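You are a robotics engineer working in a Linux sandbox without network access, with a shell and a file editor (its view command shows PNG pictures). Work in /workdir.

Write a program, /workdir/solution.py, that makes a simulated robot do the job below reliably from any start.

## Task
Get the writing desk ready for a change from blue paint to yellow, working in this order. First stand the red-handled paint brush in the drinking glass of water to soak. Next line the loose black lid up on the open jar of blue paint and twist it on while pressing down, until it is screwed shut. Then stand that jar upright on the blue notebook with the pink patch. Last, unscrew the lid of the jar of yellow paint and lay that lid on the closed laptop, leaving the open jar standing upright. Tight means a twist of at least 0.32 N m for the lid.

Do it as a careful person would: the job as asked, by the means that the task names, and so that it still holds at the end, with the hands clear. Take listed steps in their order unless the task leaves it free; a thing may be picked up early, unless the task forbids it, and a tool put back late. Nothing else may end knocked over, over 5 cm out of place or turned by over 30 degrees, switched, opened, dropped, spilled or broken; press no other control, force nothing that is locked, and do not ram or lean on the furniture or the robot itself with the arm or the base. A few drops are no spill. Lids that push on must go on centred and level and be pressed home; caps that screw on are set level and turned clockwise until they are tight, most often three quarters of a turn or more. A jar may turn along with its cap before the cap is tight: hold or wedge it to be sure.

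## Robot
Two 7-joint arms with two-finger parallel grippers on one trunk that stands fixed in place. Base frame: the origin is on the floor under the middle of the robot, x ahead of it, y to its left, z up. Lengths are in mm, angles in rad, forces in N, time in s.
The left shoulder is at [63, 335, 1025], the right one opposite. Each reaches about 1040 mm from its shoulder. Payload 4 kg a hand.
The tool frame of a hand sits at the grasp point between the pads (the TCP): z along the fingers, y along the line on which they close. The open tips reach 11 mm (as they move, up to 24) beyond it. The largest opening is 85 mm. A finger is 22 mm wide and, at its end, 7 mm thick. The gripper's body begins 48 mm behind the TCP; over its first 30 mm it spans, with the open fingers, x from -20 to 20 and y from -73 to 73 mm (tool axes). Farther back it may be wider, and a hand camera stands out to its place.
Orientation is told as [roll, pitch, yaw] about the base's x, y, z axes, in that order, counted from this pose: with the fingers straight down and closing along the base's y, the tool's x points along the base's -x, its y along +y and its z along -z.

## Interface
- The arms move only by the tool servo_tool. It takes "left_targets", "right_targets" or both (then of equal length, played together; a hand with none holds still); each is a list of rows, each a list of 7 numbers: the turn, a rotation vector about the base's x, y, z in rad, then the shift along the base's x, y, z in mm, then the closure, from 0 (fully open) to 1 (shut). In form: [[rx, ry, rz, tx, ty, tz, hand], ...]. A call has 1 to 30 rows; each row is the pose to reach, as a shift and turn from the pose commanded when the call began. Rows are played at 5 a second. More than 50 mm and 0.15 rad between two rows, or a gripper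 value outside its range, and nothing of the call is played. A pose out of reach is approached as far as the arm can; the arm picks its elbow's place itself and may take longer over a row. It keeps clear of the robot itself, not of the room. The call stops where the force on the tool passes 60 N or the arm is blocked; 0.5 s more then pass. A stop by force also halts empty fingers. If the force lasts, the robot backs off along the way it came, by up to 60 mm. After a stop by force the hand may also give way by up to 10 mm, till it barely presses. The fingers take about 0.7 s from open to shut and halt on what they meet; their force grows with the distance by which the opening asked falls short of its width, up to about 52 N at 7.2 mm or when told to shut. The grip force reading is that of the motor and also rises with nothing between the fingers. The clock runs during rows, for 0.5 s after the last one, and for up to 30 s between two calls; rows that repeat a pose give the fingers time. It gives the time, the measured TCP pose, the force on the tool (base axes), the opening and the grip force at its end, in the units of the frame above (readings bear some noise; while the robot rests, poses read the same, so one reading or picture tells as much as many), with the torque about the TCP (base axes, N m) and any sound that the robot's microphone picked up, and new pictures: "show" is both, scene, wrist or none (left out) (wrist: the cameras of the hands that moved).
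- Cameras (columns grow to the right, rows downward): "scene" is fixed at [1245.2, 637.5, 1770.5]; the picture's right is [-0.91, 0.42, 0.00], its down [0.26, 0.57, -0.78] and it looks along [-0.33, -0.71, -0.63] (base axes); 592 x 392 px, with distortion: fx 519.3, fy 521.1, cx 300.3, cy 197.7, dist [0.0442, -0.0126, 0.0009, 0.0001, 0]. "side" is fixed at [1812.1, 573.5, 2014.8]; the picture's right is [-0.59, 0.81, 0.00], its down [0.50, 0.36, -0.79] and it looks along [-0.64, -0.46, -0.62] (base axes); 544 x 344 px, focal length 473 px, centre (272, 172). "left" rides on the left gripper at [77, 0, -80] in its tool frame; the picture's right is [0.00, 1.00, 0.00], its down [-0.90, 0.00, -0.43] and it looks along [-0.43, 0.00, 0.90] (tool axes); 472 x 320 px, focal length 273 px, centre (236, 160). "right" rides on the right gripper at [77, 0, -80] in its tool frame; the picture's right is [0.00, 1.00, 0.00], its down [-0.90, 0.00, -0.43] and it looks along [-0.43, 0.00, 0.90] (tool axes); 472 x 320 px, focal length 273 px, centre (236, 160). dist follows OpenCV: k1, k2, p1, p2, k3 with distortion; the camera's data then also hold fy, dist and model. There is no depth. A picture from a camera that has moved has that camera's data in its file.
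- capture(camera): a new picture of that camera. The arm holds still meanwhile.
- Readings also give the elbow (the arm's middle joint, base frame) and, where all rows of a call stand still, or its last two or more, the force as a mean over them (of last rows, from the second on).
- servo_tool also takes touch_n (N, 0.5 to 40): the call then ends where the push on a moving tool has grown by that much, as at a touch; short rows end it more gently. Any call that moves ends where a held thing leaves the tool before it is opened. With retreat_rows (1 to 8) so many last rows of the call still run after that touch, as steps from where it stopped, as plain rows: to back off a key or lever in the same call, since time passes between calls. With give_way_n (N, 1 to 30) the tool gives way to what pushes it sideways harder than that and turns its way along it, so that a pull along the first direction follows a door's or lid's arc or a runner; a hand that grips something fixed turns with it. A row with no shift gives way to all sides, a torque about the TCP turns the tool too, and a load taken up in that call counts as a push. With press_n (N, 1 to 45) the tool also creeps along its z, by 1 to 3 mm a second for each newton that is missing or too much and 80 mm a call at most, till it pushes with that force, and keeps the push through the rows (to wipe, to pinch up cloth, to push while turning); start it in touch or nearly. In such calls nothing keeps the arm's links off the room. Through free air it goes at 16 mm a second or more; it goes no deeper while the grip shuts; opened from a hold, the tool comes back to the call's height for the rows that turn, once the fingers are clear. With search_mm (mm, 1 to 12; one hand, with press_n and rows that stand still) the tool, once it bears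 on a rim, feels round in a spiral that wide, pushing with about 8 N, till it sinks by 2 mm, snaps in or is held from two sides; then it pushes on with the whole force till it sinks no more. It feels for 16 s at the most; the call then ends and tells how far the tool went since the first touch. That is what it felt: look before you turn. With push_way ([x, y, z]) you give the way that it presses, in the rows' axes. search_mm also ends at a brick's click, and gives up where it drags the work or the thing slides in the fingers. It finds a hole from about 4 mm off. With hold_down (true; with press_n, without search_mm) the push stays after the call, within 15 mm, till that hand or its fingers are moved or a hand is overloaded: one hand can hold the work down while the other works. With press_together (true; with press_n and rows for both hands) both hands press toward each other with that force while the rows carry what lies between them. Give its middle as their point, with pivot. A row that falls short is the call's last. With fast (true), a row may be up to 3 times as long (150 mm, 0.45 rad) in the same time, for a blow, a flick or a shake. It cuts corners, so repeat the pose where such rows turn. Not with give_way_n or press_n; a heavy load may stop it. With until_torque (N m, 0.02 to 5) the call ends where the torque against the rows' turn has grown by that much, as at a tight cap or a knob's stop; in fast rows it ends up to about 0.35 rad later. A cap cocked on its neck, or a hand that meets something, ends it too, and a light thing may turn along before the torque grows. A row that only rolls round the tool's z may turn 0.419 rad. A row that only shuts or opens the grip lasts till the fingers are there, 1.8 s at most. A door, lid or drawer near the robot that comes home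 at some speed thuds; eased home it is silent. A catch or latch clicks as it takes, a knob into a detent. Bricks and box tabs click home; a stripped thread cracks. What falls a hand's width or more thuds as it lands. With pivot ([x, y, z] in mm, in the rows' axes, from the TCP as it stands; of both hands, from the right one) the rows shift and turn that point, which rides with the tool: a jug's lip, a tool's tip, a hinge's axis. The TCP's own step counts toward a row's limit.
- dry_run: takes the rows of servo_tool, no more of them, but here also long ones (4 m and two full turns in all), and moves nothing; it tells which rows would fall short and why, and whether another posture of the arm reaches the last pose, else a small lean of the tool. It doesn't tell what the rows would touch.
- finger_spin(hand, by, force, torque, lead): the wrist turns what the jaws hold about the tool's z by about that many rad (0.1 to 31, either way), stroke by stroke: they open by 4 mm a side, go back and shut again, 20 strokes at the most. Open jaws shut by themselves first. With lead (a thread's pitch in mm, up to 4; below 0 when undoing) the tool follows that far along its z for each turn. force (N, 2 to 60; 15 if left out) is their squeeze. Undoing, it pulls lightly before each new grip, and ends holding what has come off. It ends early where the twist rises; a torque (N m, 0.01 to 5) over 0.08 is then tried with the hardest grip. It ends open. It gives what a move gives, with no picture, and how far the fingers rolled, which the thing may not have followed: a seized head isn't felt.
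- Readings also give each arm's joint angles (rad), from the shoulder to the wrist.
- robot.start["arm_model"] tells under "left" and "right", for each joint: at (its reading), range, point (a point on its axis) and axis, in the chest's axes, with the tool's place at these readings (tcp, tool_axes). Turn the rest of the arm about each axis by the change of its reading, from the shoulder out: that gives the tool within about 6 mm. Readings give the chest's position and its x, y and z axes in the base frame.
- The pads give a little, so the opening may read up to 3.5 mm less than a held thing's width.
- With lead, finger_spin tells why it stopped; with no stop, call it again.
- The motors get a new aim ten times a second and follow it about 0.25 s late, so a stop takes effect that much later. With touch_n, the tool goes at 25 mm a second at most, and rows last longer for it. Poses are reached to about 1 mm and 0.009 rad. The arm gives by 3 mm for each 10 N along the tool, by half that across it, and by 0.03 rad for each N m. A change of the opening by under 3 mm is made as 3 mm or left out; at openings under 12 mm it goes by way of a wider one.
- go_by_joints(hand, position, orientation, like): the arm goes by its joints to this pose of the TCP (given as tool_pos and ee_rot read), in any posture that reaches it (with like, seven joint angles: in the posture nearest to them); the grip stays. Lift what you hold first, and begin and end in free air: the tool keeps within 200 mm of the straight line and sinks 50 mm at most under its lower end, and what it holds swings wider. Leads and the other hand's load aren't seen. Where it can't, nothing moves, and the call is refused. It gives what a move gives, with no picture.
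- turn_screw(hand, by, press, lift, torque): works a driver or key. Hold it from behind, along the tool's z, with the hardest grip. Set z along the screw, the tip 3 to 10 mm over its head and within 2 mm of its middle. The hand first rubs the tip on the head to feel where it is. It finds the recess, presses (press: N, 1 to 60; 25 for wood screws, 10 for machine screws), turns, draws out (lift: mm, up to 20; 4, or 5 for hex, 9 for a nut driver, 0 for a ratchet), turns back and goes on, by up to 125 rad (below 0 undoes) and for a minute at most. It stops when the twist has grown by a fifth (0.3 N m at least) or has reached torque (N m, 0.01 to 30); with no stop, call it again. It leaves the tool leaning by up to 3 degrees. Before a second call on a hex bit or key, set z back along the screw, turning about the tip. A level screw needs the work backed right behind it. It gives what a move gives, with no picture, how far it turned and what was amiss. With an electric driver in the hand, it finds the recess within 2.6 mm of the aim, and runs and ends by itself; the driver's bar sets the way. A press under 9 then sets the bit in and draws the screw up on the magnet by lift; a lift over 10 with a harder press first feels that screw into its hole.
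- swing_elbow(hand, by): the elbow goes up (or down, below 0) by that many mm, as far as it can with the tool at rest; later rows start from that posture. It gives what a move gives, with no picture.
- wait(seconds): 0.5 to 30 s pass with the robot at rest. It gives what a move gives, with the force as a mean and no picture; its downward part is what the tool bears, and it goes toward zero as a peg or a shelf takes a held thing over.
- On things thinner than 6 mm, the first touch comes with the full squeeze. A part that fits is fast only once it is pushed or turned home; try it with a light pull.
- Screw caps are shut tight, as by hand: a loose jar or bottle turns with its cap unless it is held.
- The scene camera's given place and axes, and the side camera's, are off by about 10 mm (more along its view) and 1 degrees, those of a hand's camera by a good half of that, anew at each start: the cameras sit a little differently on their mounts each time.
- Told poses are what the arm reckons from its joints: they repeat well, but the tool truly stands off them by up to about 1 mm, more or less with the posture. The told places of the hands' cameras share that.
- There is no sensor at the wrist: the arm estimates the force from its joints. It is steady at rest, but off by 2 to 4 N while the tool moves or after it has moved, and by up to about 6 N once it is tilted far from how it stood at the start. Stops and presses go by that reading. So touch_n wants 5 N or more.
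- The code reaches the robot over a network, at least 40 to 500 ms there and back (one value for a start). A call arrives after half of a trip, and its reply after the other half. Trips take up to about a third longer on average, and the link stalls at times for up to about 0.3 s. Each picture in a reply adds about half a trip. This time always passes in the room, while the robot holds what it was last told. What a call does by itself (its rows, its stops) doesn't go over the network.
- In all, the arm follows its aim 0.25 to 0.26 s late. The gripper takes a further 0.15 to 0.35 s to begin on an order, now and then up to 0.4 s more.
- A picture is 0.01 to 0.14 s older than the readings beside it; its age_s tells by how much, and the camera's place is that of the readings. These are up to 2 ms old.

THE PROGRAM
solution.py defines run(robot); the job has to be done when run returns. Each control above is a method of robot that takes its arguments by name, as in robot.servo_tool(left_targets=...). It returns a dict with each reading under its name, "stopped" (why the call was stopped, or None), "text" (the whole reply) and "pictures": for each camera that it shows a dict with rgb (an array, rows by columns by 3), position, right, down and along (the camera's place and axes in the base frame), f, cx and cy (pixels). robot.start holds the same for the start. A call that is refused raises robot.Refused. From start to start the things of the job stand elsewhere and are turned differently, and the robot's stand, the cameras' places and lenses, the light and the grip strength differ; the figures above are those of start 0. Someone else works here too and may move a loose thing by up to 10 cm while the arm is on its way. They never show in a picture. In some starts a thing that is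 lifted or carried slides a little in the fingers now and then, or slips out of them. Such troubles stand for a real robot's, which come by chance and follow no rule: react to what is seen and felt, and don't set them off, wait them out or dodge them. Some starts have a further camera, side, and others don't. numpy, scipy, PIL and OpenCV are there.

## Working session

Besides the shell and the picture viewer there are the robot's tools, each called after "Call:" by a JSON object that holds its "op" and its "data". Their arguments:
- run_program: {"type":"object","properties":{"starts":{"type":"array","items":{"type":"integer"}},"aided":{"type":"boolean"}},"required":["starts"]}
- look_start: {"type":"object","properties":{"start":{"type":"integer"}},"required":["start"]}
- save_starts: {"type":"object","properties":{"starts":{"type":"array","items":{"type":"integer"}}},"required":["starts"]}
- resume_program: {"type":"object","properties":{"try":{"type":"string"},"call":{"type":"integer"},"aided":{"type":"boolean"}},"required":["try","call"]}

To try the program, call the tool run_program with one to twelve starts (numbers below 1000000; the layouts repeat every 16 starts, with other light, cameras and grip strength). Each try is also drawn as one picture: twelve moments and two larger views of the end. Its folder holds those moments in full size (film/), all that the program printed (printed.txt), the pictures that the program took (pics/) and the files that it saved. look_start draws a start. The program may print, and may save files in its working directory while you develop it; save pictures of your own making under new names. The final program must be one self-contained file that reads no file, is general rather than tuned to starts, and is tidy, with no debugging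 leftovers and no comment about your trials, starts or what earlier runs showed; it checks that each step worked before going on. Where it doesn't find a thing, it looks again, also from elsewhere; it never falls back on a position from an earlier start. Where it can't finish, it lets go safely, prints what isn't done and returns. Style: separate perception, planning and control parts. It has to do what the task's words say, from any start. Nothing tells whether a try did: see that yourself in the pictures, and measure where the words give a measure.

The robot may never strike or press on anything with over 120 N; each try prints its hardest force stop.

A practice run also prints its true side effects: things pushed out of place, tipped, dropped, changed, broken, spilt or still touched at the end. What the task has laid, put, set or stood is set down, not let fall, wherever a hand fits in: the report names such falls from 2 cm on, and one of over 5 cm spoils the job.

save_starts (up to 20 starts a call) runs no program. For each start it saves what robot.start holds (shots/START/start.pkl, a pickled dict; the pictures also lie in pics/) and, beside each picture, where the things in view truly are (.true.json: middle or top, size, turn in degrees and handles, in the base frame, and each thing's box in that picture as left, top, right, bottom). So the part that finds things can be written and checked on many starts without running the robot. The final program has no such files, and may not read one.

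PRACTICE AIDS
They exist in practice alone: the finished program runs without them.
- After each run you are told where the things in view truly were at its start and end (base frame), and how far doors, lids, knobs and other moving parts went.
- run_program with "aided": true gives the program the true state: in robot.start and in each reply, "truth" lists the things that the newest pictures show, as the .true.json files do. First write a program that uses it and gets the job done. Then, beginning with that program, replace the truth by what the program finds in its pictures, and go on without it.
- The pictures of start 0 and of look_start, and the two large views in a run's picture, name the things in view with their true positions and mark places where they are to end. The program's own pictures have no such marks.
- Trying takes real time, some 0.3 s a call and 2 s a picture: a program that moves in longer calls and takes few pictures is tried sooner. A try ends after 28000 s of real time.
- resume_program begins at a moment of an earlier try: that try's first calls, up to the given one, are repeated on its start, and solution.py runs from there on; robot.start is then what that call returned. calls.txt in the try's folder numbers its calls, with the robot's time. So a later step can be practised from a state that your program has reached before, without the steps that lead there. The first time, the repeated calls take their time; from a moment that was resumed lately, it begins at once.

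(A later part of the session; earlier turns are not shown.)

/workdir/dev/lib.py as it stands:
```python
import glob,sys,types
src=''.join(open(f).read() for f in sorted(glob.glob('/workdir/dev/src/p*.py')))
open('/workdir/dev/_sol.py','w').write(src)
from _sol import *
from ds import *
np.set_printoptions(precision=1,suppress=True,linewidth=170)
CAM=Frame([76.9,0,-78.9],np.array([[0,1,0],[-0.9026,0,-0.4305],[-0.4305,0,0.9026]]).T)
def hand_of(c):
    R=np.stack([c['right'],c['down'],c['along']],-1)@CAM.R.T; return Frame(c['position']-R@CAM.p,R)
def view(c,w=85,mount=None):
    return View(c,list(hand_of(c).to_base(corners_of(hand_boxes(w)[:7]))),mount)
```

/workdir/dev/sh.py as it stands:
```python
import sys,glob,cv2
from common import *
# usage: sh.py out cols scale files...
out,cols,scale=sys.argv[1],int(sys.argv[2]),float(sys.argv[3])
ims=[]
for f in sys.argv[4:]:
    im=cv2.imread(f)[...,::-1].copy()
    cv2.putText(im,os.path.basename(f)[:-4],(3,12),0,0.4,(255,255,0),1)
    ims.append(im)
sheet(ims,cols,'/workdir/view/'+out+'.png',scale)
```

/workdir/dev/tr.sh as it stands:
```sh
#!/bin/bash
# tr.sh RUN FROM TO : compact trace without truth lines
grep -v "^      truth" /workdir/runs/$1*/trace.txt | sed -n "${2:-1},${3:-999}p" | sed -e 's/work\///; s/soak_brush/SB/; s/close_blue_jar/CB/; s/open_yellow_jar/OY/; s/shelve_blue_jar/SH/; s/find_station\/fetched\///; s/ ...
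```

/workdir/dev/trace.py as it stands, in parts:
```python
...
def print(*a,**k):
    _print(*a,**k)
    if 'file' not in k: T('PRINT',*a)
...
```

Call:
{"op": "run_program", "data": {"starts": [0,1,3,4,7,9,10,11], "aided": true}}

```text
start 0: the program ran to its end; ended at 629 s after 244 calls; force stops 0; side effects: none; picture: runs/019_start0/film.png
truly, at the start (base frame, mm): paint brush middle [469.0, -532.0, 776.0], turned -135.0 degrees; water glass top [742.0, -366.0, 770.0], turned 94.0 degrees; paint jar middle [815.0, -496.0, 795.0], turned -139.0 degrees; notebook middle [541.0, -541.0, 766.0], turned 138.0 degrees; paint jar middle [785.0, -234.0, 795.0], turned 135.0 degrees; laptop middle [1088.0, -288.0, 766.0], turned 46.0 degrees; desk lamp arm middle [621.0, -737.0, 1034.0], turned to -0.3 degrees (shut -10.0, open 80.0); desk lamp head middle [683.0, -682.0, 1223.0], turned to 0.0 degrees (shut -50.0, open 10.0); lid middle [616.0, -389.0, 769.0], turned 134.0 degrees; lid middle [786.0, -234.0, 826.0], turned 135.0 degrees; desk lamp switch middle [598.0, -670.0, 795.0], turned to -0.0 degrees (shut 0.0, open 50.0); potted snake plant middle [375.0, -847.0, 895.0], turned 135.0 degrees; charm drawing middle [567.0, -878.0, 1145.0], turned 171.0 degrees; desk lamp middle [617.0, -695.0, 789.0], turned 135.0 degrees; charm drawing middle [568.0, -878.0, 1009.0], turned 171.0 degrees; drinking glass middle [742.0, -366.0, 823.0], turned 94.0 degrees
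truly, at the end (base frame, mm): paint brush middle [760.0, -390.0, 878.0], turned -138.0 degrees; water glass top [742.0, -366.0, 770.0], turned 94.0 degrees; paint jar middle [545.0, -525.0, 806.0], turned -111.0 degrees; notebook middle [541.0, -541.0, 766.0], turned 138.0 degrees; paint jar middle [786.0, -234.0, 795.0], turned 126.0 degrees; laptop middle [1088.0, -289.0, 766.0], turned 46.0 degrees; pin box middle [1004.0, -467.0, 1168.0], turned -135.0 degrees; sticker pack middle [1082.0, -389.0, 1178.0], turned -135.0 degrees; drinking glass middle [742.0, -366.0, 823.0], turned 94.0 degrees; woven desk mat middle [934.0, -276.0, 761.0], its own corners [[1313.0, -157.0, 761.0], [1058.0, 103.0, 761.0], [558.0, -386.0, 761.0], [812.0, -645.0, 761.0]], 100% lying open; lid middle [1024.0, -314.0, 785.0], turned 13.0 degrees; bead box middle [1075.0, -396.0, 1294.0], turned -135.0 degrees; postcard pack middle [993.0, -477.0, 1297.0], turned -135.0 degrees; greeting note middle [1089.0, -466.0, 960.0], turned -135.0 degrees; binder clip jaw middle [875.0, -590.0, 1139.0], turned to -0.0 degrees (shut 0.0, open 30.0); brush pen middle [926.0, -578.0, 995.0], turned -135.0 degrees
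truly, parts that move: desk lamp arm turns from -10 (shut) to 80 (open) degrees: -0.3 at the start, -0.3 to -0.3 on the way, -0.3 at the end; desk lamp head turns from -50 (shut) to 10 (open) degrees: 0 at the start, 0 to 0.1 on the way, 0.1 at the end; desk lamp switch turns from 0 (shut) to 50 (open) degrees: -0 at the start, -0 to -0 on the way, -0 at the end; binder clip jaw turns from 0 (shut) to 30 (open) degrees: -0 at the start, -0 to -0 on the way, -0 at the end; binder clip jaw turns from 0 (shut) to 30 (open) degrees: -0 at the start, -0 to -0 on the way, -0 at the end; binder clip jaw turns from 0 (shut) to 30 (open) degrees: -0 at the start, -0 to -0 on the way, -0 at the end; binder clip jaw turns from 0 (shut) to 30 (open) degrees: -0 at the start, -0 to -0 on the way, -0 at the end; writing desk drawer slides from 0 (shut) to 270 (open) mm: 0 at the start, 0 to 0 on the way, 0 at the end
All steps are done.

start 1: the program ran to its end; ended at 1152 s after 537 calls; force stops 0; side effects: none; picture: runs/019_start1/film.png
truly, at the start (base frame, mm): paint brush middle [469.0, -532.0, 776.0], turned -135.0 degrees; water glass top [822.0, -355.0, 770.0], turned -57.0 degrees; paint jar middle [872.0, -442.0, 795.0], turned 55.0 degrees; notebook middle [541.0, -541.0, 766.0], turned 138.0 degrees; paint jar middle [786.0, -234.0, 795.0], turned 135.0 degrees; laptop middle [1021.0, -124.0, 766.0], turned -55.0 degrees; desk lamp arm middle [621.0, -737.0, 1034.0], turned to -0.3 degrees (shut -10.0, open 80.0); lid middle [616.0, -390.0, 769.0], turned 133.0 degrees; desk lamp head middle [683.0, -682.0, 1223.0], turned to 0.0 degrees (shut -50.0, open 10.0); knitted scarf middle [349.0, 177.0, 699.0], its own corners [[333.0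, 95.0, 504.0], [515.0, 234.0, 557.0], [347.0, 238.0, 382.0], [291.0, 152.0, 388.0]], 12% lying open; desk lamp switch middle [598.0, -670.0, 795.0], turned to -0.0 degrees (shut 0.0, open 50.0); desk lamp middle [617.0, -695.0, 789.0], turned 135.0 degrees; potted snake plant middle [375.0, -847.0, 895.0], turned 135.0 degrees; desk tray middle [686.0, -679.0, 783.0], turned 135.0 degrees; charm drawing middle [568.0, -878.0, 1009.0], turned 171.0 degrees
truly, at the end (base frame, mm): paint brush middle [800.0, -356.0, 878.0], turned -134.0 degrees; water glass top [779.0, -335.0, 770.0], turned -57.0 degrees; paint jar middle [626.0, -378.0, 795.0], turned 50.0 degrees; notebook middle [541.0, -541.0, 766.0], turned 138.0 degrees; paint jar middle [786.0, -234.0, 795.0], turned 135.0 degrees; laptop middle [1021.0, -124.0, 766.0], turned -55.0 degrees; lid middle [559.0, -528.0, 779.0], turned 131.0 degrees; drinking glass middle [779.0, -335.0, 823.0], turned -57.0 degrees; lid middle [786.0, -235.0, 826.0], turned 135.0 degrees; desk lamp arm middle [621.0, -737.0, 1034.0], turned to -0.3 degrees (shut -10.0, open 80.0); desk lamp switch middle [598.0, -670.0, 795.0], turned to -0.0 degrees (shut 0.0, open 50.0); desk lamp middle [617.0, -695.0, 789.0], turned 135.0 degrees; desk tray middle [686.0, -679.0, 783.0], turned 135.0 degrees; desk lamp head middle [683.0, -682.0, 1223.0], turned to 0.0 degrees (shut -50.0, open 10.0); glasses case middle [755.0, -691.0, 784.0], turned 139.0 degrees; binder clip jaw middle [852.0, -613.0, 1139.0], turned to -0.0 degrees (shut 0.0, open 30.0)
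truly, parts that move: desk lamp arm turns from -10 (shut) to 80 (open) degrees: -0.3 at the start, -0.3 to -0.3 on the way, -0.3 at the end; desk lamp head turns from -50 (shut) to 10 (open) degrees: 0 at the start, 0 to 0 on the way, 0 at the end; desk lamp switch turns from 0 (shut) to 50 (open) degrees: -0 at the start, -0 to -0 on the way, -0 at the end; binder clip jaw turns from 0 (shut) to 30 (open) degrees: -0 at the start, -0 to -0 on the way, -0 at the end; laptop lid turns from 0 (shut) to 105 (open) degrees: -0 at the start, -0 to -0 on the way, -0 at the end; binder clip jaw turns from 0 (shut) to 30 (open) degrees: -0 at the start, -0 to -0 on the way, -0 at the end; binder clip jaw turns from 0 (shut) to 30 (open) degrees: -0 at the start, -0 to -0 on the way, -0 at the end; binder clip jaw turns from 0 (shut) to 30 (open) degrees: -0 at the start, -0 to -0 on the way, -0 at the end
While trying to screw the lid onto the blue jar: the lid is no longer where it was.
While trying to screw the lid onto the blue jar: the lid is no longer where it was.
While trying to screw the lid onto the blue jar: the lid is no longer where it was.
While trying to screw the lid onto the blue jar: the lid is no longer where it was.
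While trying to screw the lid onto the blue jar: the lid is no longer where it was.
While trying to screw the lid onto the blue jar: the lid is no longer where it was.
While trying to screw the lid onto the blue jar: the lid is no longer where it was.
While trying to screw the lid onto the blue jar: the lid is no longer where it was.
While trying to screw the lid onto the blue jar: the lid is no longer where it was.
While trying to screw the lid onto the blue jar: the lid is no longer where it was.
While trying to screw the lid onto the blue jar: the lid is no longer where it was.
While trying to screw the lid onto the blue jar: the lid is no longer where it was.
While trying to screw the lid onto the blue jar: the lid is no longer where it was.
Stopping: too many attempts have failed.
Not done: screw the lid onto the blue jar; stand the blue jar on the notebook; lay the yellow jar's lid on the laptop.

start 3: the program ran to its end; ended at 740 s after 331 calls; force stops 0; side effects: none; picture: runs/019_start3/film.png
truly, at the start (base frame, mm): paint brush middle [433.0, -497.0, 776.0], turned -135.0 degrees; paint jar middle [675.0, -250.0, 795.0], turned 116.0 degrees; notebook middle [506.0, -506.0, 766.0], turned 138.0 degrees; paint jar middle [750.0, -199.0, 795.0], turned 135.0 degrees; laptop middle [1048.0, -127.0, 766.0], turned -52.0 degrees; desk lamp arm middle [586.0, -702.0, 1034.0], turned to -0.3 degrees (shut -10.0, open 80.0); desk lamp switch middle [562.0, -634.0, 795.0], turned to -0.0 degrees (shut 0.0, open 50.0); desk lamp head middle [648.0, -646.0, 1223.0], turned to 0.0 degrees (shut -50.0, open 10.0); charm drawing middle [533.0, -843.0, 1009.0], turned 171.0 degrees; desk lamp middle [582.0, -660.0, 789.0], turned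 135.0 degrees; charm drawing middle [532.0, -843.0, 1145.0], turned 171.0 degrees; potted snake plant middle [340.0, -812.0, 895.0], turned 135.0 degrees; desk tray middle [650.0, -644.0, 783.0], turned 135.0 degrees; fair pass middle [742.0, -706.0, 1220.0], turned -135.0 degrees; lid middle [581.0, -354.0, 769.0], turned 134.0 degrees; fair pass middle [779.0, -672.0, 1210.0], turned -135.0 degrees
truly, at the end (base frame, mm): paint brush middle [853.0, -374.0, 878.0], turned -129.0 degrees; water glass top [824.0, -371.0, 770.0], turned -179.0 degrees; paint jar middle [509.0, -495.0, 806.0], turned 144.0 degrees; notebook middle [506.0, -506.0, 766.0], turned 138.0 degrees; paint jar middle [751.0, -200.0, 795.0], turned 139.0 degrees; laptop middle [1048.0, -127.0, 766.0], turned -52.0 degrees; pin box middle [969.0, -431.0, 1168.0], turned -135.0 degrees; sticker pack middle [1047.0, -354.0, 1178.0], turned -135.0 degrees; drinking glass middle [824.0, -371.0, 823.0], turned -179.0 degrees; woven desk mat middle [898.0, -240.0, 761.0], its own corners [[1278.0, -122.0, 761.0], [1023.0, 138.0, 761.0], [524.0, -352.0, 761.0], [777.0, -610.0, 761.0]], 100% lying open; lid middle [939.0, -89.0, 785.0], turned 104.0 degrees; bead box middle [1039.0, -361.0, 1294.0], turned -135.0 degrees; postcard pack middle [958.0, -442.0, 1297.0], turned -135.0 degrees; greeting note middle [1053.0, -431.0, 960.0], turned -135.0 degrees; binder clip jaw middle [839.0, -555.0, 1139.0], turned to -0.0 degrees (shut 0.0, open 30.0); binder clip middle [842.0, -558.0, 1135.0], turned 135.0 degrees
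truly, parts that move: desk lamp arm turns from -10 (shut) to 80 (open) degrees: -0.3 at the start, -0.3 to -0.3 on the way, -0.3 at the end; desk lamp switch turns from 0 (shut) to 50 (open) degrees: -0 at the start, -0 to -0 on the way, -0 at the end; desk lamp head turns from -50 (shut) to 10 (open) degrees: 0 at the start, 0 to 0.1 on the way, 0.1 at the end; binder clip jaw turns from 0 (shut) to 30 (open) degrees: -0 at the start, -0 to -0 on the way, -0 at the end; binder clip jaw turns from 0 (shut) to 30 (open) degrees: -0 at the start, -0 to -0 on the way, -0 at the end; binder clip jaw turns from 0 (shut) to 30 (open) degrees: -0 at the start, -0 to -0 on the way, -0 at the end; writing desk drawer slides from 0 (shut) to 270 (open) mm: 0 at the start, 0 to 0 on the way, 0 at the end; laptop lid turns from 0 (shut) to 105 (open) degrees: -0 at the start, -0 to -0 on the way, -0 at the end
While trying to screw the lid onto the blue jar: the lid is no longer where it was.
While trying to screw the lid onto the blue jar: the lid is no longer where it was.
While trying to screw the lid onto the blue jar: the lid is no longer where it was.
While trying to screw the lid onto the blue jar: the lid is no longer where it was.
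All steps are done.

start 4: the program ran to its end; ended at 917 s after 434 calls; force stops 0; side effects: none; picture: runs/019_start4/film.png
truly, at the start (base frame, mm): paint brush middle [504.0, -497.0, 776.0], turned -135.0 degrees; water glass top [776.0, -408.0, 770.0], turned -126.0 degrees; paint jar middle [897.0, -424.0, 795.0], turned 128.0 degrees; notebook middle [576.0, -506.0, 766.0], turned 138.0 degrees; paint jar middle [821.0, -198.0, 795.0], turned 135.0 degrees; laptop middle [1078.0, -109.0, 766.0], turned -19.0 degrees; desk lamp arm middle [657.0, -702.0, 1034.0], turned to -0.3 degrees (shut -10.0, open 80.0); desk lamp switch middle [633.0, -634.0, 795.0], turned to -0.0 degrees (shut 0.0, open 50.0); desk lamp head middle [719.0, -646.0, 1223.0], turned to 0.0 degrees (shut -50.0, open 10.0); potted snake plant middle [410.0, -812.0, 895.0], turned 135.0 degrees; desk lamp middle [653.0, -660.0, 789.0], turned 135.0 degrees; lid middle [651.0, -354.0, 769.0], turned 135.0 degrees; charm drawing middle [603.0, -843.0, 1009.0], turned 171.0 degrees; charm drawing middle [602.0, -843.0, 1145.0], turned 171.0 degrees; stone middle [340.0, -778.0, 807.0], turned 171.0 degrees; desk tray middle [721.0, -644.0, 783.0], turned 135.0 degrees
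truly, at the end (base frame, mm): paint brush middle [504.0, -497.0, 776.0], turned -135.0 degrees; water glass top [736.0, -388.0, 770.0], turned -125.0 degrees; paint jar middle [708.0, -275.0, 795.0], turned 99.0 degrees; notebook middle [576.0, -506.0, 766.0], turned 138.0 degrees; paint jar middle [821.0, -198.0, 795.0], turned 135.0 degrees; laptop middle [1078.0, -109.0, 766.0], turned -19.0 degrees; lid middle [821.0, -199.0, 826.0], turned 135.0 degrees; pin box middle [1039.0, -431.0, 1168.0], turned -135.0 degrees; sticker pack middle [1117.0, -354.0, 1178.0], turned -135.0 degrees; woven desk mat middle [969.0, -241.0, 761.0], its own corners [[1349.0, -122.0, 761.0], [1094.0, 138.0, 761.0], [593.0, -351.0, 761.0], [848.0, -610.0, 761.0]], 100% lying open; drinking glass middle [736.0, -388.0, 823.0], turned -125.0 degrees; binder clip jaw middle [910.0, -555.0, 1139.0], turned to -0.0 degrees (shut 0.0, open 30.0); brush pen middle [962.0, -543.0, 995.0], turned -135.0 degrees; greeting note middle [1124.0, -431.0, 960.0], turned -135.0 degrees; postcard pack middle [1029.0, -442.0, 1297.0], turned -135.0 degrees; bead box middle [1110.0, -361.0, 1294.0], turned -135.0 degrees
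truly, parts that move: desk lamp arm turns from -10 (shut) to 80 (open) degrees: -0.3 at the start, -0.3 to -0.3 on the way, -0.3 at the end; desk lamp switch turns from 0 (shut) to 50 (open) degrees: -0 at the start, -0 to -0 on the way, -0 at the end; desk lamp head turns from -50 (shut) to 10 (open) degrees: 0 at the start, 0 to 0 on the way, 0 at the end; binder clip jaw turns from 0 (shut) to 30 (open) degrees: -0 at the start, -0 to -0 on the way, -0 at the end; binder clip jaw turns from 0 (shut) to 30 (open) degrees: -0 at the start, -0 to -0 on the way, -0 at the end; binder clip jaw turns from 0 (shut) to 30 (open) degrees: -0 at the start, -0 to -0 on the way, -0 at the end; writing desk drawer slides from 0 (shut) to 270 (open) mm: 0 at the start, 0 to 0 on the way, 0 at the end; laptop lid turns from 0 (shut) to 105 (open) degrees: -0 at the start, -0 to -0 on the way, -0 at the end
While trying to look the desk over: there is no sign of the lid.
While trying to look the desk over: there is no sign of the lid.
While trying to look the desk over: there is no sign of the lid.
While trying to look the desk over: there is no sign of the lid.
While trying to look the desk over: there is no sign of the lid.
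While trying to look the desk over: there is no sign of the lid.
While trying to look the desk over: there is no sign of the lid.
While trying to look the desk over: there is no sign of the lid.
While trying to look the desk over: there is no sign of the lid.
While trying to look the desk over: there is no sign of the lid.
While trying to look the desk over: there is no sign of the lid.
While trying to look the desk over: there is no sign of the lid.
While trying to look the desk over: there is no sign of the lid.
While trying to look the desk over: there is no sign of the lid.
While trying to look the desk over: there is no sign of the lid.
Stopping: too many attempts have failed.
Not done: stand the brush in the glass; screw the lid onto the blue jar; stand the blue jar on the notebook; lay the yellow jar's lid on the laptop.

start 7: the program ran to its end; ended at 455 s after 199 calls; force stops 1, the hardest at 60 N; side effects: none; picture: runs/019_start7/film.png
truly, at the start (base frame, mm): paint brush middle [469.0, -532.0, 776.0], turned -135.0 degrees; water glass top [717.0, -436.0, 770.0], turned -21.0 degrees; paint jar middle [653.0, -311.0, 795.0], turned -152.0 degrees; notebook middle [541.0, -541.0, 766.0], turned 138.0 degrees; paint jar middle [785.0, -234.0, 795.0], turned 135.0 degrees; laptop middle [996.0, -317.0, 766.0], turned 53.0 degrees; desk lamp arm middle [621.0, -737.0, 1034.0], turned to -0.3 degrees (shut -10.0, open 80.0); desk lamp head middle [683.0, -682.0, 1223.0], turned to 0.0 degrees (shut -50.0, open 10.0); desk lamp switch middle [598.0, -670.0, 795.0], turned to -0.0 degrees (shut 0.0, open 50.0); potted snake plant middle [375.0, -847.0, 895.0], turned 135.0 degrees; charm drawing middle [568.0, -878.0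, 1009.0], turned 171.0 degrees; charm drawing middle [567.0, -878.0, 1145.0], turned 171.0 degrees; desk lamp middle [617.0, -695.0, 789.0], turned 135.0 degrees; lid middle [615.0, -389.0, 769.0], turned 135.0 degrees; lid middle [786.0, -234.0, 826.0], turned 135.0 degrees; drinking glass middle [717.0, -435.0, 823.0], turned -21.0 degrees
truly, at the end (base frame, mm): paint brush middle [739.0, -456.0, 878.0], turned -126.0 degrees; water glass top [717.0, -436.0, 770.0], turned -21.0 degrees; paint jar middle [555.0, -529.0, 806.0], turned -108.0 degrees; notebook middle [541.0, -541.0, 766.0], turned 138.0 degrees; paint jar middle [789.0, -235.0, 795.0], turned 135.0 degrees; laptop middle [998.0, -317.0, 766.0], turned 53.0 degrees; pin box middle [1004.0, -467.0, 1168.0], turned -135.0 degrees; sticker pack middle [1082.0, -389.0, 1178.0], turned -135.0 degrees; lid middle [899.0, -362.0, 785.0], turned 78.0 degrees; woven desk mat middle [934.0, -276.0, 761.0], its own corners [[1313.0, -157.0, 761.0], [1058.0, 103.0, 761.0], [558.0, -386.0, 761.0], [812.0, -645.0, 761.0]], 100% lying open; laptop lid middle [999.0, -319.0, 775.0], turned to -0.0 degrees (shut 0.0, open 105.0); drinking glass middle [717.0, -435.0, 823.0], turned -21.0 degrees; bead box middle [1075.0, -396.0, 1294.0], turned -135.0 degrees; postcard pack middle [993.0, -477.0, 1297.0], turned -135.0 degrees; greeting note middle [1089.0, -466.0, 960.0], turned -135.0 degrees; binder clip jaw middle [875.0, -590.0, 1139.0], turned to -0.0 degrees (shut 0.0, open 30.0)
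truly, parts that move: desk lamp arm turns from -10 (shut) to 80 (open) degrees: -0.3 at the start, -0.3 to -0.3 on the way, -0.3 at the end; desk lamp head turns from -50 (shut) to 10 (open) degrees: 0 at the start, 0 to 0.1 on the way, 0.1 at the end; desk lamp switch turns from 0 (shut) to 50 (open) degrees: -0 at the start, -0 to -0 on the way, -0 at the end; binder clip jaw turns from 0 (shut) to 30 (open) degrees: -0 at the start, -0 to -0 on the way, -0 at the end; binder clip jaw turns from 0 (shut) to 30 (open) degrees: -0 at the start, -0 to -0 on the way, -0 at the end; binder clip jaw turns from 0 (shut) to 30 (open) degrees: -0 at the start, -0 to -0 on the way, -0 at the end; laptop lid turns from 0 (shut) to 105 (open) degrees: -0 at the start, -0 to -0 on the way, -0 at the end; writing desk drawer slides from 0 (shut) to 270 (open) mm: 0 at the start, 0 to 0 on the way, 0 at the end
All steps are done.

start 9: the program ran to its end; ended at 1172 s after 553 calls; force stops 0; side effects: none; picture: runs/019_start9/film.png
truly, at the start (base frame, mm): paint brush middle [504.0, -497.0, 776.0], turned -135.0 degrees; water glass top [755.0, -308.0, 770.0], turned 31.0 degrees; paint jar middle [875.0, -419.0, 795.0], turned 171.0 degrees; notebook middle [576.0, -506.0, 766.0], turned 138.0 degrees; paint jar middle [821.0, -198.0, 795.0], turned 135.0 degrees; laptop middle [1052.0, -98.0, 766.0], turned -53.0 degrees; desk lamp arm middle [657.0, -702.0, 1034.0], turned to -0.3 degrees (shut -10.0, open 80.0); desk lamp head middle [719.0, -646.0, 1223.0], turned to 0.0 degrees (shut -50.0, open 10.0); potted snake plant middle [410.0, -812.0, 895.0], turned 135.0 degrees; charm drawing middle [602.0, -843.0, 1145.0], turned 171.0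 degrees; desk lamp switch middle [633.0, -634.0, 795.0], turned to -0.0 degrees (shut 0.0, open 50.0); stone middle [340.0, -778.0, 807.0], turned 171.0 degrees; charm drawing middle [603.0, -843.0, 1009.0], turned 171.0 degrees; window planter middle [141.0, -726.0, 915.0], turned 171.0 degrees; lid middle [651.0, -354.0, 769.0], turned 135.0 degrees; charm drawing middle [601.0, -843.0, 1284.0], turned 171.0 degrees
truly, at the end (base frame, mm): paint brush middle [777.0, -328.0, 878.0], turned -125.0 degrees; water glass top [755.0, -308.0, 770.0], turned 31.0 degrees; paint jar middle [640.0, -354.0, 795.0], turned -168.0 degrees; notebook middle [576.0, -506.0, 766.0], turned 138.0 degrees; paint jar middle [821.0, -198.0, 795.0], turned 135.0 degrees; laptop middle [1052.0, -98.0, 766.0], turned -53.0 degrees; drinking glass middle [755.0, -308.0, 824.0], turned 31.0 degrees; lid middle [593.0, -492.0, 779.0], turned 134.0 degrees; desk lamp arm middle [657.0, -702.0, 1034.0], turned to -0.3 degrees (shut -10.0, open 80.0); desk lamp switch middle [633.0, -634.0, 795.0], turned to -0.0 degrees (shut 0.0, open 50.0); lid middle [821.0, -199.0, 826.0], turned 135.0 degrees; desk lamp middle [653.0, -660.0, 789.0], turned 135.0 degrees; desk tray middle [721.0, -644.0, 783.0], turned 135.0 degrees; desk lamp head middle [719.0, -646.0, 1223.0], turned to 0.0 degrees (shut -50.0, open 10.0); glasses case middle [791.0, -656.0, 784.0], turned 139.0 degrees; charm drawing middle [603.0, -843.0, 1009.0], turned 171.0 degrees
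truly, parts that move: desk lamp arm turns from -10 (shut) to 80 (open) degrees: -0.3 at the start, -0.3 to -0.3 on the way, -0.3 at the end; desk lamp head turns from -50 (shut) to 10 (open) degrees: 0 at the start, 0 to 0 on the way, 0 at the end; desk lamp switch turns from 0 (shut) to 50 (open) degrees: -0 at the start, -0 to -0 on the way, -0 at the end; laptop lid turns from 0 (shut) to 105 (open) degrees: -0 at the start, -0 to -0 on the way, -0 at the end; binder clip jaw turns from 0 (shut) to 30 (open) degrees: -0 at the start, -0 to -0 on the way, -0 at the end; binder clip jaw turns from 0 (shut) to 30 (open) degrees: -0 at the start, -0 to -0 on the way, -0 at the end; binder clip jaw turns from 0 (shut) to 30 (open) degrees: -0 at the start, -0 to -0 on the way, -0 at the end; binder clip jaw turns from 0 (shut) to 30 (open) degrees: -0 at the start, -0 to -0 on the way, -0 at the end
While trying to screw the lid onto the blue jar: the lid is no longer where it was.
While trying to screw the lid onto the blue jar: the lid is no longer where it was.
While trying to screw the lid onto the blue jar: the lid is no longer where it was.
While trying to screw the lid onto the blue jar: the lid is no longer where it was.
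While trying to screw the lid onto the blue jar: the lid is no longer where it was.
While trying to screw the lid onto the blue jar: the lid is no longer where it was.
While trying to screw the lid onto the blue jar: the lid is no longer where it was.
While trying to screw the lid onto the blue jar: the lid is no longer where it was.
While trying to screw the lid onto the blue jar: the lid is no longer where it was.
While trying to screw the lid onto the blue jar: the lid is no longer where it was.
While trying to screw the lid onto the blue jar: the lid is no longer where it was.
While trying to screw the lid onto the blue jar: the lid is no longer where it was.
While trying to screw the lid onto the blue jar: the lid is no longer where it was.
While trying to screw the lid onto the blue jar: the lid is no longer where it was.
Stopping: too many attempts have failed.
Not done: screw the lid onto the blue jar; stand the blue jar on the notebook; lay the yellow jar's lid on the laptop.

start 10: the program ran to its end; ended at 612 s after 264 calls; force stops 0; side effects: none; picture: runs/019_start10/film.png
truly, at the start (base frame, mm): paint brush middle [469.0, -532.0, 776.0], turned -135.0 degrees; water glass top [914.0, -375.0, 770.0], turned 160.0 degrees; paint jar middle [740.0, -367.0, 795.0], turned -153.0 degrees; notebook middle [541.0, -541.0, 766.0], turned 138.0 degrees; paint jar middle [786.0, -234.0, 795.0], turned 135.0 degrees; laptop middle [1119.0, -180.0, 766.0], turned -60.0 degrees; desk lamp arm middle [621.0, -737.0, 1034.0], turned to -0.3 degrees (shut -10.0, open 80.0); desk lamp head middle [683.0, -682.0, 1223.0], turned to 0.0 degrees (shut -50.0, open 10.0); desk lamp switch middle [598.0, -670.0, 795.0], turned to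 -0.0 degrees (shut 0.0, open 50.0); potted snake plant middle [375.0, -847.0, 895.0], turned 135.0 degrees; lid middle [616.0, -389.0, 768.0], turned 134.0 degrees; charm drawing middle [567.0, -878.0, 1145.0], turned 171.0 degrees; charm drawing middle [568.0, -878.0, 1009.0], turned 171.0 degrees
truly, at the end (base frame, mm): paint brush middle [942.0, -375.0, 878.0], turned -97.0 degrees; water glass top [913.0, -375.0, 770.0], turned 160.0 degrees; paint jar middle [549.0, -535.0, 806.0], turned -109.0 degrees; notebook middle [541.0, -541.0, 766.0], turned 138.0 degrees; paint jar middle [789.0, -233.0, 795.0], turned 138.0 degrees; laptop middle [1120.0, -180.0, 766.0], turned -60.0 degrees; pin box middle [1004.0, -467.0, 1168.0], turned -135.0 degrees; sticker pack middle [1082.0, -389.0, 1178.0], turned -135.0 degrees; drinking glass middle [913.0, -375.0, 823.0], turned 160.0 degrees; woven desk mat middle [934.0, -276.0, 761.0], its own corners [[1313.0, -157.0, 761.0], [1058.0, 103.0, 761.0], [559.0, -385.0, 761.0], [812.0, -645.0, 761.0]], 100% lying open; bead box middle [1075.0, -396.0, 1294.0], turned -135.0 degrees; postcard pack middle [993.0, -477.0, 1297.0], turned -135.0 degrees; greeting note middle [1089.0, -466.0, 960.0], turned -135.0 degrees; binder clip jaw middle [875.0, -590.0, 1139.0], turned to -0.0 degrees (shut 0.0, open 30.0); lid middle [1043.0, -136.0, 785.0], turned 35.0 degrees; brush pen middle [926.0, -578.0, 995.0], turned -135.0 degrees
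truly, parts that move: desk lamp arm turns from -10 (shut) to 80 (open) degrees: -0.3 at the start, -0.3 to -0.3 on the way, -0.3 at the end; desk lamp head turns from -50 (shut) to 10 (open) degrees: 0 at the start, 0 to 0.1 on the way, 0.1 at the end; desk lamp switch turns from 0 (shut) to 50 (open) degrees: -0 at the start, -0 to -0 on the way, -0 at the end; binder clip jaw turns from 0 (shut) to 30 (open) degrees: -0 at the start, -0 to -0 on the way, -0 at the end; binder clip jaw turns from 0 (shut) to 30 (open) degrees: -0 at the start, -0 to -0 on the way, -0 at the end; binder clip jaw turns from 0 (shut) to 30 (open) degrees: -0 at the start, -0 to -0 on the way, -0 at the end; binder clip jaw turns from 0 (shut) to 30 (open) degrees: -0 at the start, -0 to -0 on the way, -0 at the end; binder clip jaw turns from 0 (shut) to 30 (open) degrees: -0 at the start, -0 to -0 on the way, -0 at the end
While trying to stand the brush in the glass: the brush does not go into the glass.
All steps are done.

start 11: the program ran to its end; ended at 900 s after 364 calls; force stops 1, the hardest at 60 N; side effects: none; picture: runs/019_start11/film.png
truly, at the start (base frame, mm): paint brush middle [469.0, -532.0, 776.0], turned -135.0 degrees; water glass top [733.0, -358.0, 770.0], turned 47.0 degrees; paint jar middle [809.0, -474.0, 795.0], turned -35.0 degrees; notebook middle [541.0, -541.0, 766.0], turned 138.0 degrees; paint jar middle [785.0, -234.0, 795.0], turned 135.0 degrees; laptop middle [1012.0, -129.0, 766.0], turned 150.0 degrees; desk lamp arm middle [621.0, -737.0, 1034.0], turned to -0.3 degrees (shut -10.0, open 80.0); desk lamp head middle [683.0, -682.0, 1223.0], turned to 0.0 degrees (shut -50.0, open 10.0); desk lamp switch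 middle [598.0, -670.0, 795.0], turned to -0.0 degrees (shut 0.0, open 50.0); potted snake plant middle [375.0, -847.0, 895.0], turned 135.0 degrees; charm drawing middle [568.0, -878.0, 1009.0], turned 171.0 degrees; desk lamp middle [617.0, -695.0, 789.0], turned 135.0 degrees; stone middle [305.0, -813.0, 807.0], turned 171.0 degrees; desk tray middle [686.0, -679.0, 783.0], turned 135.0 degrees; fair pass middle [777.0, -742.0, 1220.0], turned -135.0 degrees; lid middle [616.0, -389.0, 769.0], turned 134.0 degrees
truly, at the end (base frame, mm): paint brush middle [749.0, -382.0, 878.0], turned -115.0 degrees; water glass top [733.0, -358.0, 770.0], turned 47.0 degrees; paint jar middle [551.0, -534.0, 806.0], turned -36.0 degrees; notebook middle [541.0, -541.0, 766.0], turned 138.0 degrees; paint jar middle [787.0, -242.0, 795.0], turned 130.0 degrees; laptop middle [1013.0, -128.0, 766.0], turned 150.0 degrees; pin box middle [1004.0, -467.0, 1168.0], turned -135.0 degrees; sticker pack middle [1082.0, -389.0, 1178.0], turned -135.0 degrees; drinking glass middle [733.0, -358.0, 823.0], turned 47.0 degrees; lid middle [912.0, -128.0, 785.0], turned 116.0 degrees; woven desk mat middle [934.0, -276.0, 761.0], its own corners [[1313.0, -157.0, 761.0], [1058.0, 103.0, 761.0], [558.0, -386.0, 761.0], [812.0, -645.0, 761.0]], 100% lying open; bead box middle [1075.0, -396.0, 1294.0], turned -135.0 degrees; postcard pack middle [993.0, -477.0, 1297.0], turned -135.0 degrees; greeting note middle [1089.0, -466.0, 960.0], turned -135.0 degrees; binder clip jaw middle [875.0, -590.0, 1139.0], turned to -0.0 degrees (shut 0.0, open 30.0); laptop lid middle [1014.0, -127.0, 775.0], turned to -0.0 degrees (shut 0.0, open 105.0)
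truly, parts that move: desk lamp arm turns from -10 (shut) to 80 (open) degrees: -0.3 at the start, -0.3 to -0.3 on the way, -0.3 at the end; desk lamp head turns from -50 (shut) to 10 (open) degrees: 0 at the start, 0 to 0.1 on the way, 0.1 at the end; desk lamp switch turns from 0 (shut) to 50 (open) degrees: -0 at the start, -0 to -0 on the way, -0 at the end; binder clip jaw turns from 0 (shut) to 30 (open) degrees: -0 at the start, -0 to -0 on the way, -0 at the end; binder clip jaw turns from 0 (shut) to 30 (open) degrees: -0 at the start, -0 to -0 on the way, -0 at the end; binder clip jaw turns from 0 (shut) to 30 (open) degrees: -0 at the start, -0 to -0 on the way, -0 at the end; laptop lid turns from 0 (shut) to 105 (open) degrees: -0 at the start, -0 to -0 on the way, -0 at the end; writing desk drawer slides from 0 (shut) to 270 (open) mm: 0 at the start, 0 to 0 on the way, 0 at the end
While trying to screw the lid onto the blue jar: the lid is no longer where it was.
While trying to screw the lid onto the blue jar: the lid is no longer where it was.
While trying to screw the lid onto the blue jar: the lid is no longer where it was.
While trying to screw the lid onto the blue jar: the lid is no longer where it was.
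All steps are done.
```

```bash
cd /workdir/dev; for s in 1 3 9 11; do echo == $s; W=170 ./tr.sh 019_start$s/ | grep -B7 -m1 "PRINT" | grep -v "open_to"; done; echo; W=200 ./tr.sh 019_start4 | grep -v survey/ | head -60 | tail -45 | grep -v open_to
```

```text
== 1
== 3
== 9
== 11

   > calibrate [-1.4 0.8 -0.3 -2.8 7.6 -14.1] 1.6s
   > find_things {'yellow_jar'} glass [774.8 -408.8 761.0] blue_jar [895.3 -425.3 761.0] yellow_jar [820.8 -200.4 761.0] lid [650.5 -354.2 761.0] brush [502.7 -495.9 776.2][0.71 -0.70 0.00] nb [575.1 
   > plan_carry None 3.9s
   > plan_carry lid lid_grip h20 t0 lift16 to [590.7 -492.6 772.0] 4.1s
31 66.5 SB/find_station/carry/take/travel/move R 12  [650.3 -354.4 874.1] h19.9 t0.2 w66.2 F [-1 0 -1] Tz [0.06] oTz [0.17] 
32 SB/find_station/carry/take/look_again/look right
   > find_again lid [650.9 -354.5 761.0] 0.0s
33 70.8 SB/find_station/carry/take/approach/move R 18 {'touch_n': 12} [651.4 -355.2 784.1] h19.9 t0.2 w66.2 F [1 -0 -1] Tz [0.17] oTz [0.15] 
35 78.2 SB/find_station/carry/move R 24  [590.1 -492.8 810.1] h19.9 t0.2 w50.8 F [0 1 -2] Tz [-0.01] oTz [0.15] 
36 82.0 SB/find_station/carry/touch_down/creep R 16 {'touch_n': 6.0} [590.5 -492.9 794.0] h20.2 t0.2 w50.8 F [-1 -1 -2] Tz [0.12] oTz [0.13] @ 16: TOUCH
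38 85.6 SB/find_station/carry/release/move R 8  [589.3 -492.6 884.1] h20.2 t0.2 w66.2 F [-2 -0 -2] Tz [-0.01] oTz [0.16] 
   > plan_carry None 5.0s
   > plan_carry glass glass_grip h-25 t72 lift16 to [735.2 -388.9 761.0] 0.5s
40 97.4 SB/find_station/carry/take/travel/move R 16  [697.6 -373.2 839.9] h-25.0 t72.0 w85.3 F [-1 0 -1] Tz [0.25] oTz [0.02] 
41 SB/find_station/carry/take/look_again/look right
   > find_again glass [775.4 -409.2 761.0] 0.0s
42 102.7 SB/find_station/carry/take/approach/move R 19 {'touch_n': 12} [775.5 -408.9 813.6] h-24.9 t72.0 w85.3 F [-1 -1 -1] Tz [0.15] oTz [0.01] 
44 107.3 SB/find_station/carry/move R 10  [734.9 -388.4 827.9] h-24.9 t71.9 w73.4 F [-1 -0 -6] Tz [0.19] oTz [0.00] 
45 110.8 SB/find_station/carry/touch_down/creep R 16 {'touch_n': 6.0} [735.9 -388.7 814.1] h-25.0 t71.9 w73.4 F [-0 0 -3] Tz [0.13] oTz [0.01] @ 14: TOUCH
47 114.4 SB/find_station/carry/release/move R 8  [658.2 -352.5 841.7] h-25.1 t72.1 w85.3 F [-2 1 -0] Tz [0.04] oTz [-0.03] 
   > plan_carry blue_jar jar_grip h-40 t28 lift16 to [707.6 -276.3 761.0] 8.8s
49 129.4 SB/carry/take/travel/move R 13  [862.3 -397.9 876.7] h-39.9 t27.9 w78.5 F [-1 -0 -0] Tz [0.15] oTz [0.03] 
50 SB/carry/take/look_again/look right
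   > find_again blue_jar [896.2 -425.5 761.0] 0.0s
51 134.2 SB/carry/take/approach/move R 20 {'touch_n': 12} [896.7 -425.1 798.8] h-40.4 t27.6 w78.5 F [0 0 -0] Tz [-0.02] oTz [0.00] 
53 142.8 SB/carry/move R 30  [806.1 -296.3 813.9] h-69.9 t28.1 w58.3 F [0 -0 -2] Tz [-0.01] oTz [-0.04] 
54 146.2 SB/carry/move R 14  [708.2 -276.6 813.7] h-69.9 t28.0 w58.3 F [-0 0 -2] Tz [0.01] oTz [-0.07] 
55 149.7 SB/carry/touch_down/creep R 16 {'touch_n': 6.0} [708.8 -275.7 799.1] h-69.9 t28.0 w58.3 F [-0 -0 -0] Tz [0.20] oTz [-0.07] @ 15: TOUCH
57 153.4 SB/carry/release/move R 8  [693.2 -236.7 878.6] h-69.9 t28.0 w78.1 F [1 -1 -1] Tz [0.01] oTz [-0.06] 
   > find_things {'yellow_jar'} glass [735.1 -388.9 761.0] blue_jar [707.5 -276.1 761.0] yellow_jar [821.1 -200.1 761.0] lid None brush [502.7 -495.8 776.2][0.71 -0.70 0.00] nb [575.1 -505.7 772.0] la
   > find_things {'yellow_jar'} glass [735.4 -388.9 761.0] blue_jar [707.5 -276.1 761.0] yellow_jar [820.7 -200.2 761.0] lid None brush [502.7 -496.1 776.2][0.71 -0.70 0.00] nb [574.8 -505.7 772.0] la
PRINT While trying to look the desk over: there is no sign of the lid.
   > find_things {'yellow_jar'} glass [735.1 -388.9 761.0] blue_jar [707.4 -276.2 761.0] yellow_jar [821.1 -200.6 761.0] lid None brush [503.1 -496.1 776.2][0.71 -0.70 0.00] nb [575.1 -505.7 772.0] la
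   > find_things {'yellow_jar'} glass [735.5 -388.6 761.0] blue_jar [707.4 -275.9 761.0] yellow_jar [820.7 -200.2 761.0] lid None brush [503.0 -496.5 776.2][0.71 -0.70 0.00] nb [574.8 -505.3 772.0] la
PRINT While trying to look the desk over: there is no sign of the lid.
   > find_things {'yellow_jar'} glass [735.0 -389.1 761.0] blue_jar [707.5 -276.1 761.0] yellow_jar [820.8 -200.4 761.0] lid None brush [502.7 -495.9 776.2][0.71 -0.70 0.00] nb [574.8 -505.7 772.0] lagrep: /workdir/runs/019_start1/*/trace.txt: No such file or directory
grep: /workdir/runs/019_start3/*/trace.txt: No such file or directory
grep: /workdir/runs/019_start9/*/trace.txt: No such file or directory
grep: /workdir/runs/019_start11/*/trace.txt: No such file or directory
```

```bash
cd /workdir/dev; sed -i 's#/workdir/runs/$1\*/trace.txt#/workdir/runs/$1/trace.txt#' tr.sh; for s in 1 3 9 11; do echo == $s; W=150 ./tr.sh 019_start$s | grep -B4 -m1 "PRINT" | grep -v "open_to"; done; ls ../runs/019_start4/pics | head -60 | grep png | tr '\n' ' '; cat cases.py
```

```text
== 1
136 363.1 CB/take/travel/move R 11  [559.2 -529.3 884.3] h39.9 t0.2 w66.3 F [0 0 -0] Tz [-0.22] oTz [0.18] 
137 CB/take/look_again/look right
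   > find_again lid None 0.0s
PRINT While trying to screw the lid onto the blue jar: the lid is no longer where it was.
== 3
67 140.7 CB/take/travel/move R 12  [580.3 -353.1 874.2] h55.2 t-0.1 w66.4 F [1 0 0] Tz [-0.07] oTz [0.06] 
68 CB/take/look_again/look right
   > find_again lid None 0.0s
PRINT While trying to screw the lid onto the blue jar: the lid is no longer where it was.
== 9
101 253.6 CB/take/travel/move R 7  [593.0 -490.9 885.0] h39.7 t0.1 w66.5 F [-1 0 0] Tz [-0.02] oTz [0.45] 
102 CB/take/look_again/look right
   > find_again lid None 0.0s
PRINT While trying to screw the lid onto the blue jar: the lid is no longer where it was.
== 11
92 252.0 CB/take/travel/move R 14  [615.1 -390.9 874.2] h65.3 t-0.1 w66.5 F [0 1 0] Tz [-0.17] oTz [-0.43] 
93 CB/take/look_again/look right
   > find_again lid None 0.0s
PRINT While trying to screw the lid onto the blue jar: the lid is no longer where it was.
000_left.png 000_right.png 000_scene.png 000_side.png 002_right.png 010_left.png 012_left.png 015_left.png 017_left.png 021_left.png 023_right.png 026_right.png 028_right.png 031_right.png 033_right.png 035_right.png 039_right.png 052_right.png 064_right.png 080_left.png 082_right.png 084_right.png 087_right.png 089_right.png 091_right.png 093_right.png 096_right.png 098_right.png 100_right.png 102_right.png from lib import *
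import _sol
def world_from(d):
    d=dict(d); d['desk']=Desk(**d['desk'])
    for k,c in(('notebook',Slab),('laptop',Slab),('brush',Brush)): d[k]=d[k] and c(**d[k])
    return World(**d)
def case(f):
    D=pickle.load(open(f,'rb')); cal=Calibration(**D['cal'])
    V=[View({**p,'rgb':cv2.imdecode(p['rgb'],1)},b,cal) for p,b in D['views']]
    return dict(name=f.split('runs/')[-1][:-4],views=V,before=world_from(D['before']),after=world_from(D['after']),truth=D['truth'])
def old_cases():
    f='/workdir/dev/old_cases.pkl'
    if not os.path.exists(f):
        out=[]
        for D in ALL():
            R=[s for s in D['shots'] if s['side']=='right']; raw=[view(D['start']['right'])]+[view(s['pic'],s['w']) for s in R[:6]]
            m=calibrate(raw); V=[view(s['pic'],s['w'],m) for s in R]; k=find_desk(V[:6])
            out.append((D['name'],[(s['pic'],s['w']) for s in R[1:6]],(m.mount,m.white),(k.corner,k.inward),list(D['truth'].values())))
        P=[pic(f'/workdir/runs/015_start7/pics/{n}_right.png') for n in('160','162','164','166','169')]; m=calibrate([view(p) for p in P]); k=find_desk([view(p,85,m) for p in P])
        out.append(('sheen',[(p,85) for p in P],(m.mount,m.white),(k.corner,k.inward),[dict(name='lid',centre=[557,-527,837]),dict(name='lid',centre=[786,-234,826]),dict(name='drinking glass',centre=[717,-435,823]),dict(name='paint jar',centre=[557,-527,806]),dict(name='paint jar',centre=[786,-234,795])]))
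        pickle.dump(out,open(f,'wb'))
    for n,P,m,k,T in pickle.load(open(f,'rb')):
        yield dict(name=n,views=[view(p,w,Calibration(*m)) for p,w in P],before=World(Desk(*k)),truth=T)
def margins(c,looks):
    W=World(c['before'].desk); V=c['views']
    for name,look,size,h in(('notebook',NOTEBOOK,NOTEBOOK_SIZE,NOTEBOOK_Z),('laptop',LAPTOP,LAPTOP_SIZE,LAPTOP_Z)):
        s=c.get('after') and getattr(c['after'],name)
        if not s:
            f=find(V,look,W.desk.grid((-100,1100),(-100,460),6)); s=f and Slab(at_height(f[0],h),f[1],size)
        setattr(W,name,s)
    feet=W.desk.grid((-40,960),(-40,460),3); feet[...,2]=W.surface(feet); ok=open_desk(W.desk,feet)
    T={(t['name'],tuple(t['centre'])):t for t in c['truth'] if 'centre' in t}.values(); C=lambda n,g=lambda p:True:[np.array(t['centre'],float) for t in T if t['name']==n and g(t['centre'])]
    caps=C('lid',lambda p:p[2]>810); opens=[j for j in C('paint jar') if not any(apart(j,k)<10 for k in caps)]
    tr={'CAPPED_JAR':caps,'LID':C('lid',lambda p:p[2]<782),'GLASS':C('drinking glass'),'BLUE_JAR':opens if len(caps)<2 and caps and caps[0][2]<830 else [],'YELLOW_JAR':opens if caps and len(caps)==1 and caps[0][2]>830 else []}
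    o=''
    for n in looks:
        S=pattern_scores(V,getattr(_sol,n),feet,[0.])[0]*ok; far=np.ones(S.shape,bool)
        for p in tr[n]+(opens if n in('CAPPED_JAR','LID') else [])+(caps if n=='LID' else []): far&=apart(feet,p)>50
        F=S*far; o+=f' {n[:4]} '+'/'.join(f'{S[apart(feet,p)<6].max():.2f}' for p in tr[n])+f' x{F.max():.2f}@'+'%d,%d'%W.desk.coordinates(feet[peak(F)])
    return c['name'][-18:]+o
```

```bash
cd /workdir/dev; cat > pn.py <<'E'
# pn.py RUN TEXT N : picture files of the trace's captures whose line holds TEXT
import sys,glob,re
def caps(run,text):
    L=[l for l in open(f'/workdir/runs/{run}/trace.txt') if re.match(r'\d+ \S*look (left|right)',l)]
    F=sorted(f for f in glob.glob(f'/workdir/runs/{run}/pics/*.png') if '/000_' not in f)
    return [f for l,f in zip(L,F) if text in l]
if __name__=='__main__':
    c=caps(sys.argv[1],sys.argv[2]); print(*eval('c['+sys.argv[3]+']'))
E
python3 sh.py a 4 1.0 $(for s in 1 3 9 11; do python3 pn.py 019_start$s close_blue_jar/take/look 0:1; done) $(python3 pn.py 019_start4 survey/look 8:12)
```

```text
(no output)
```

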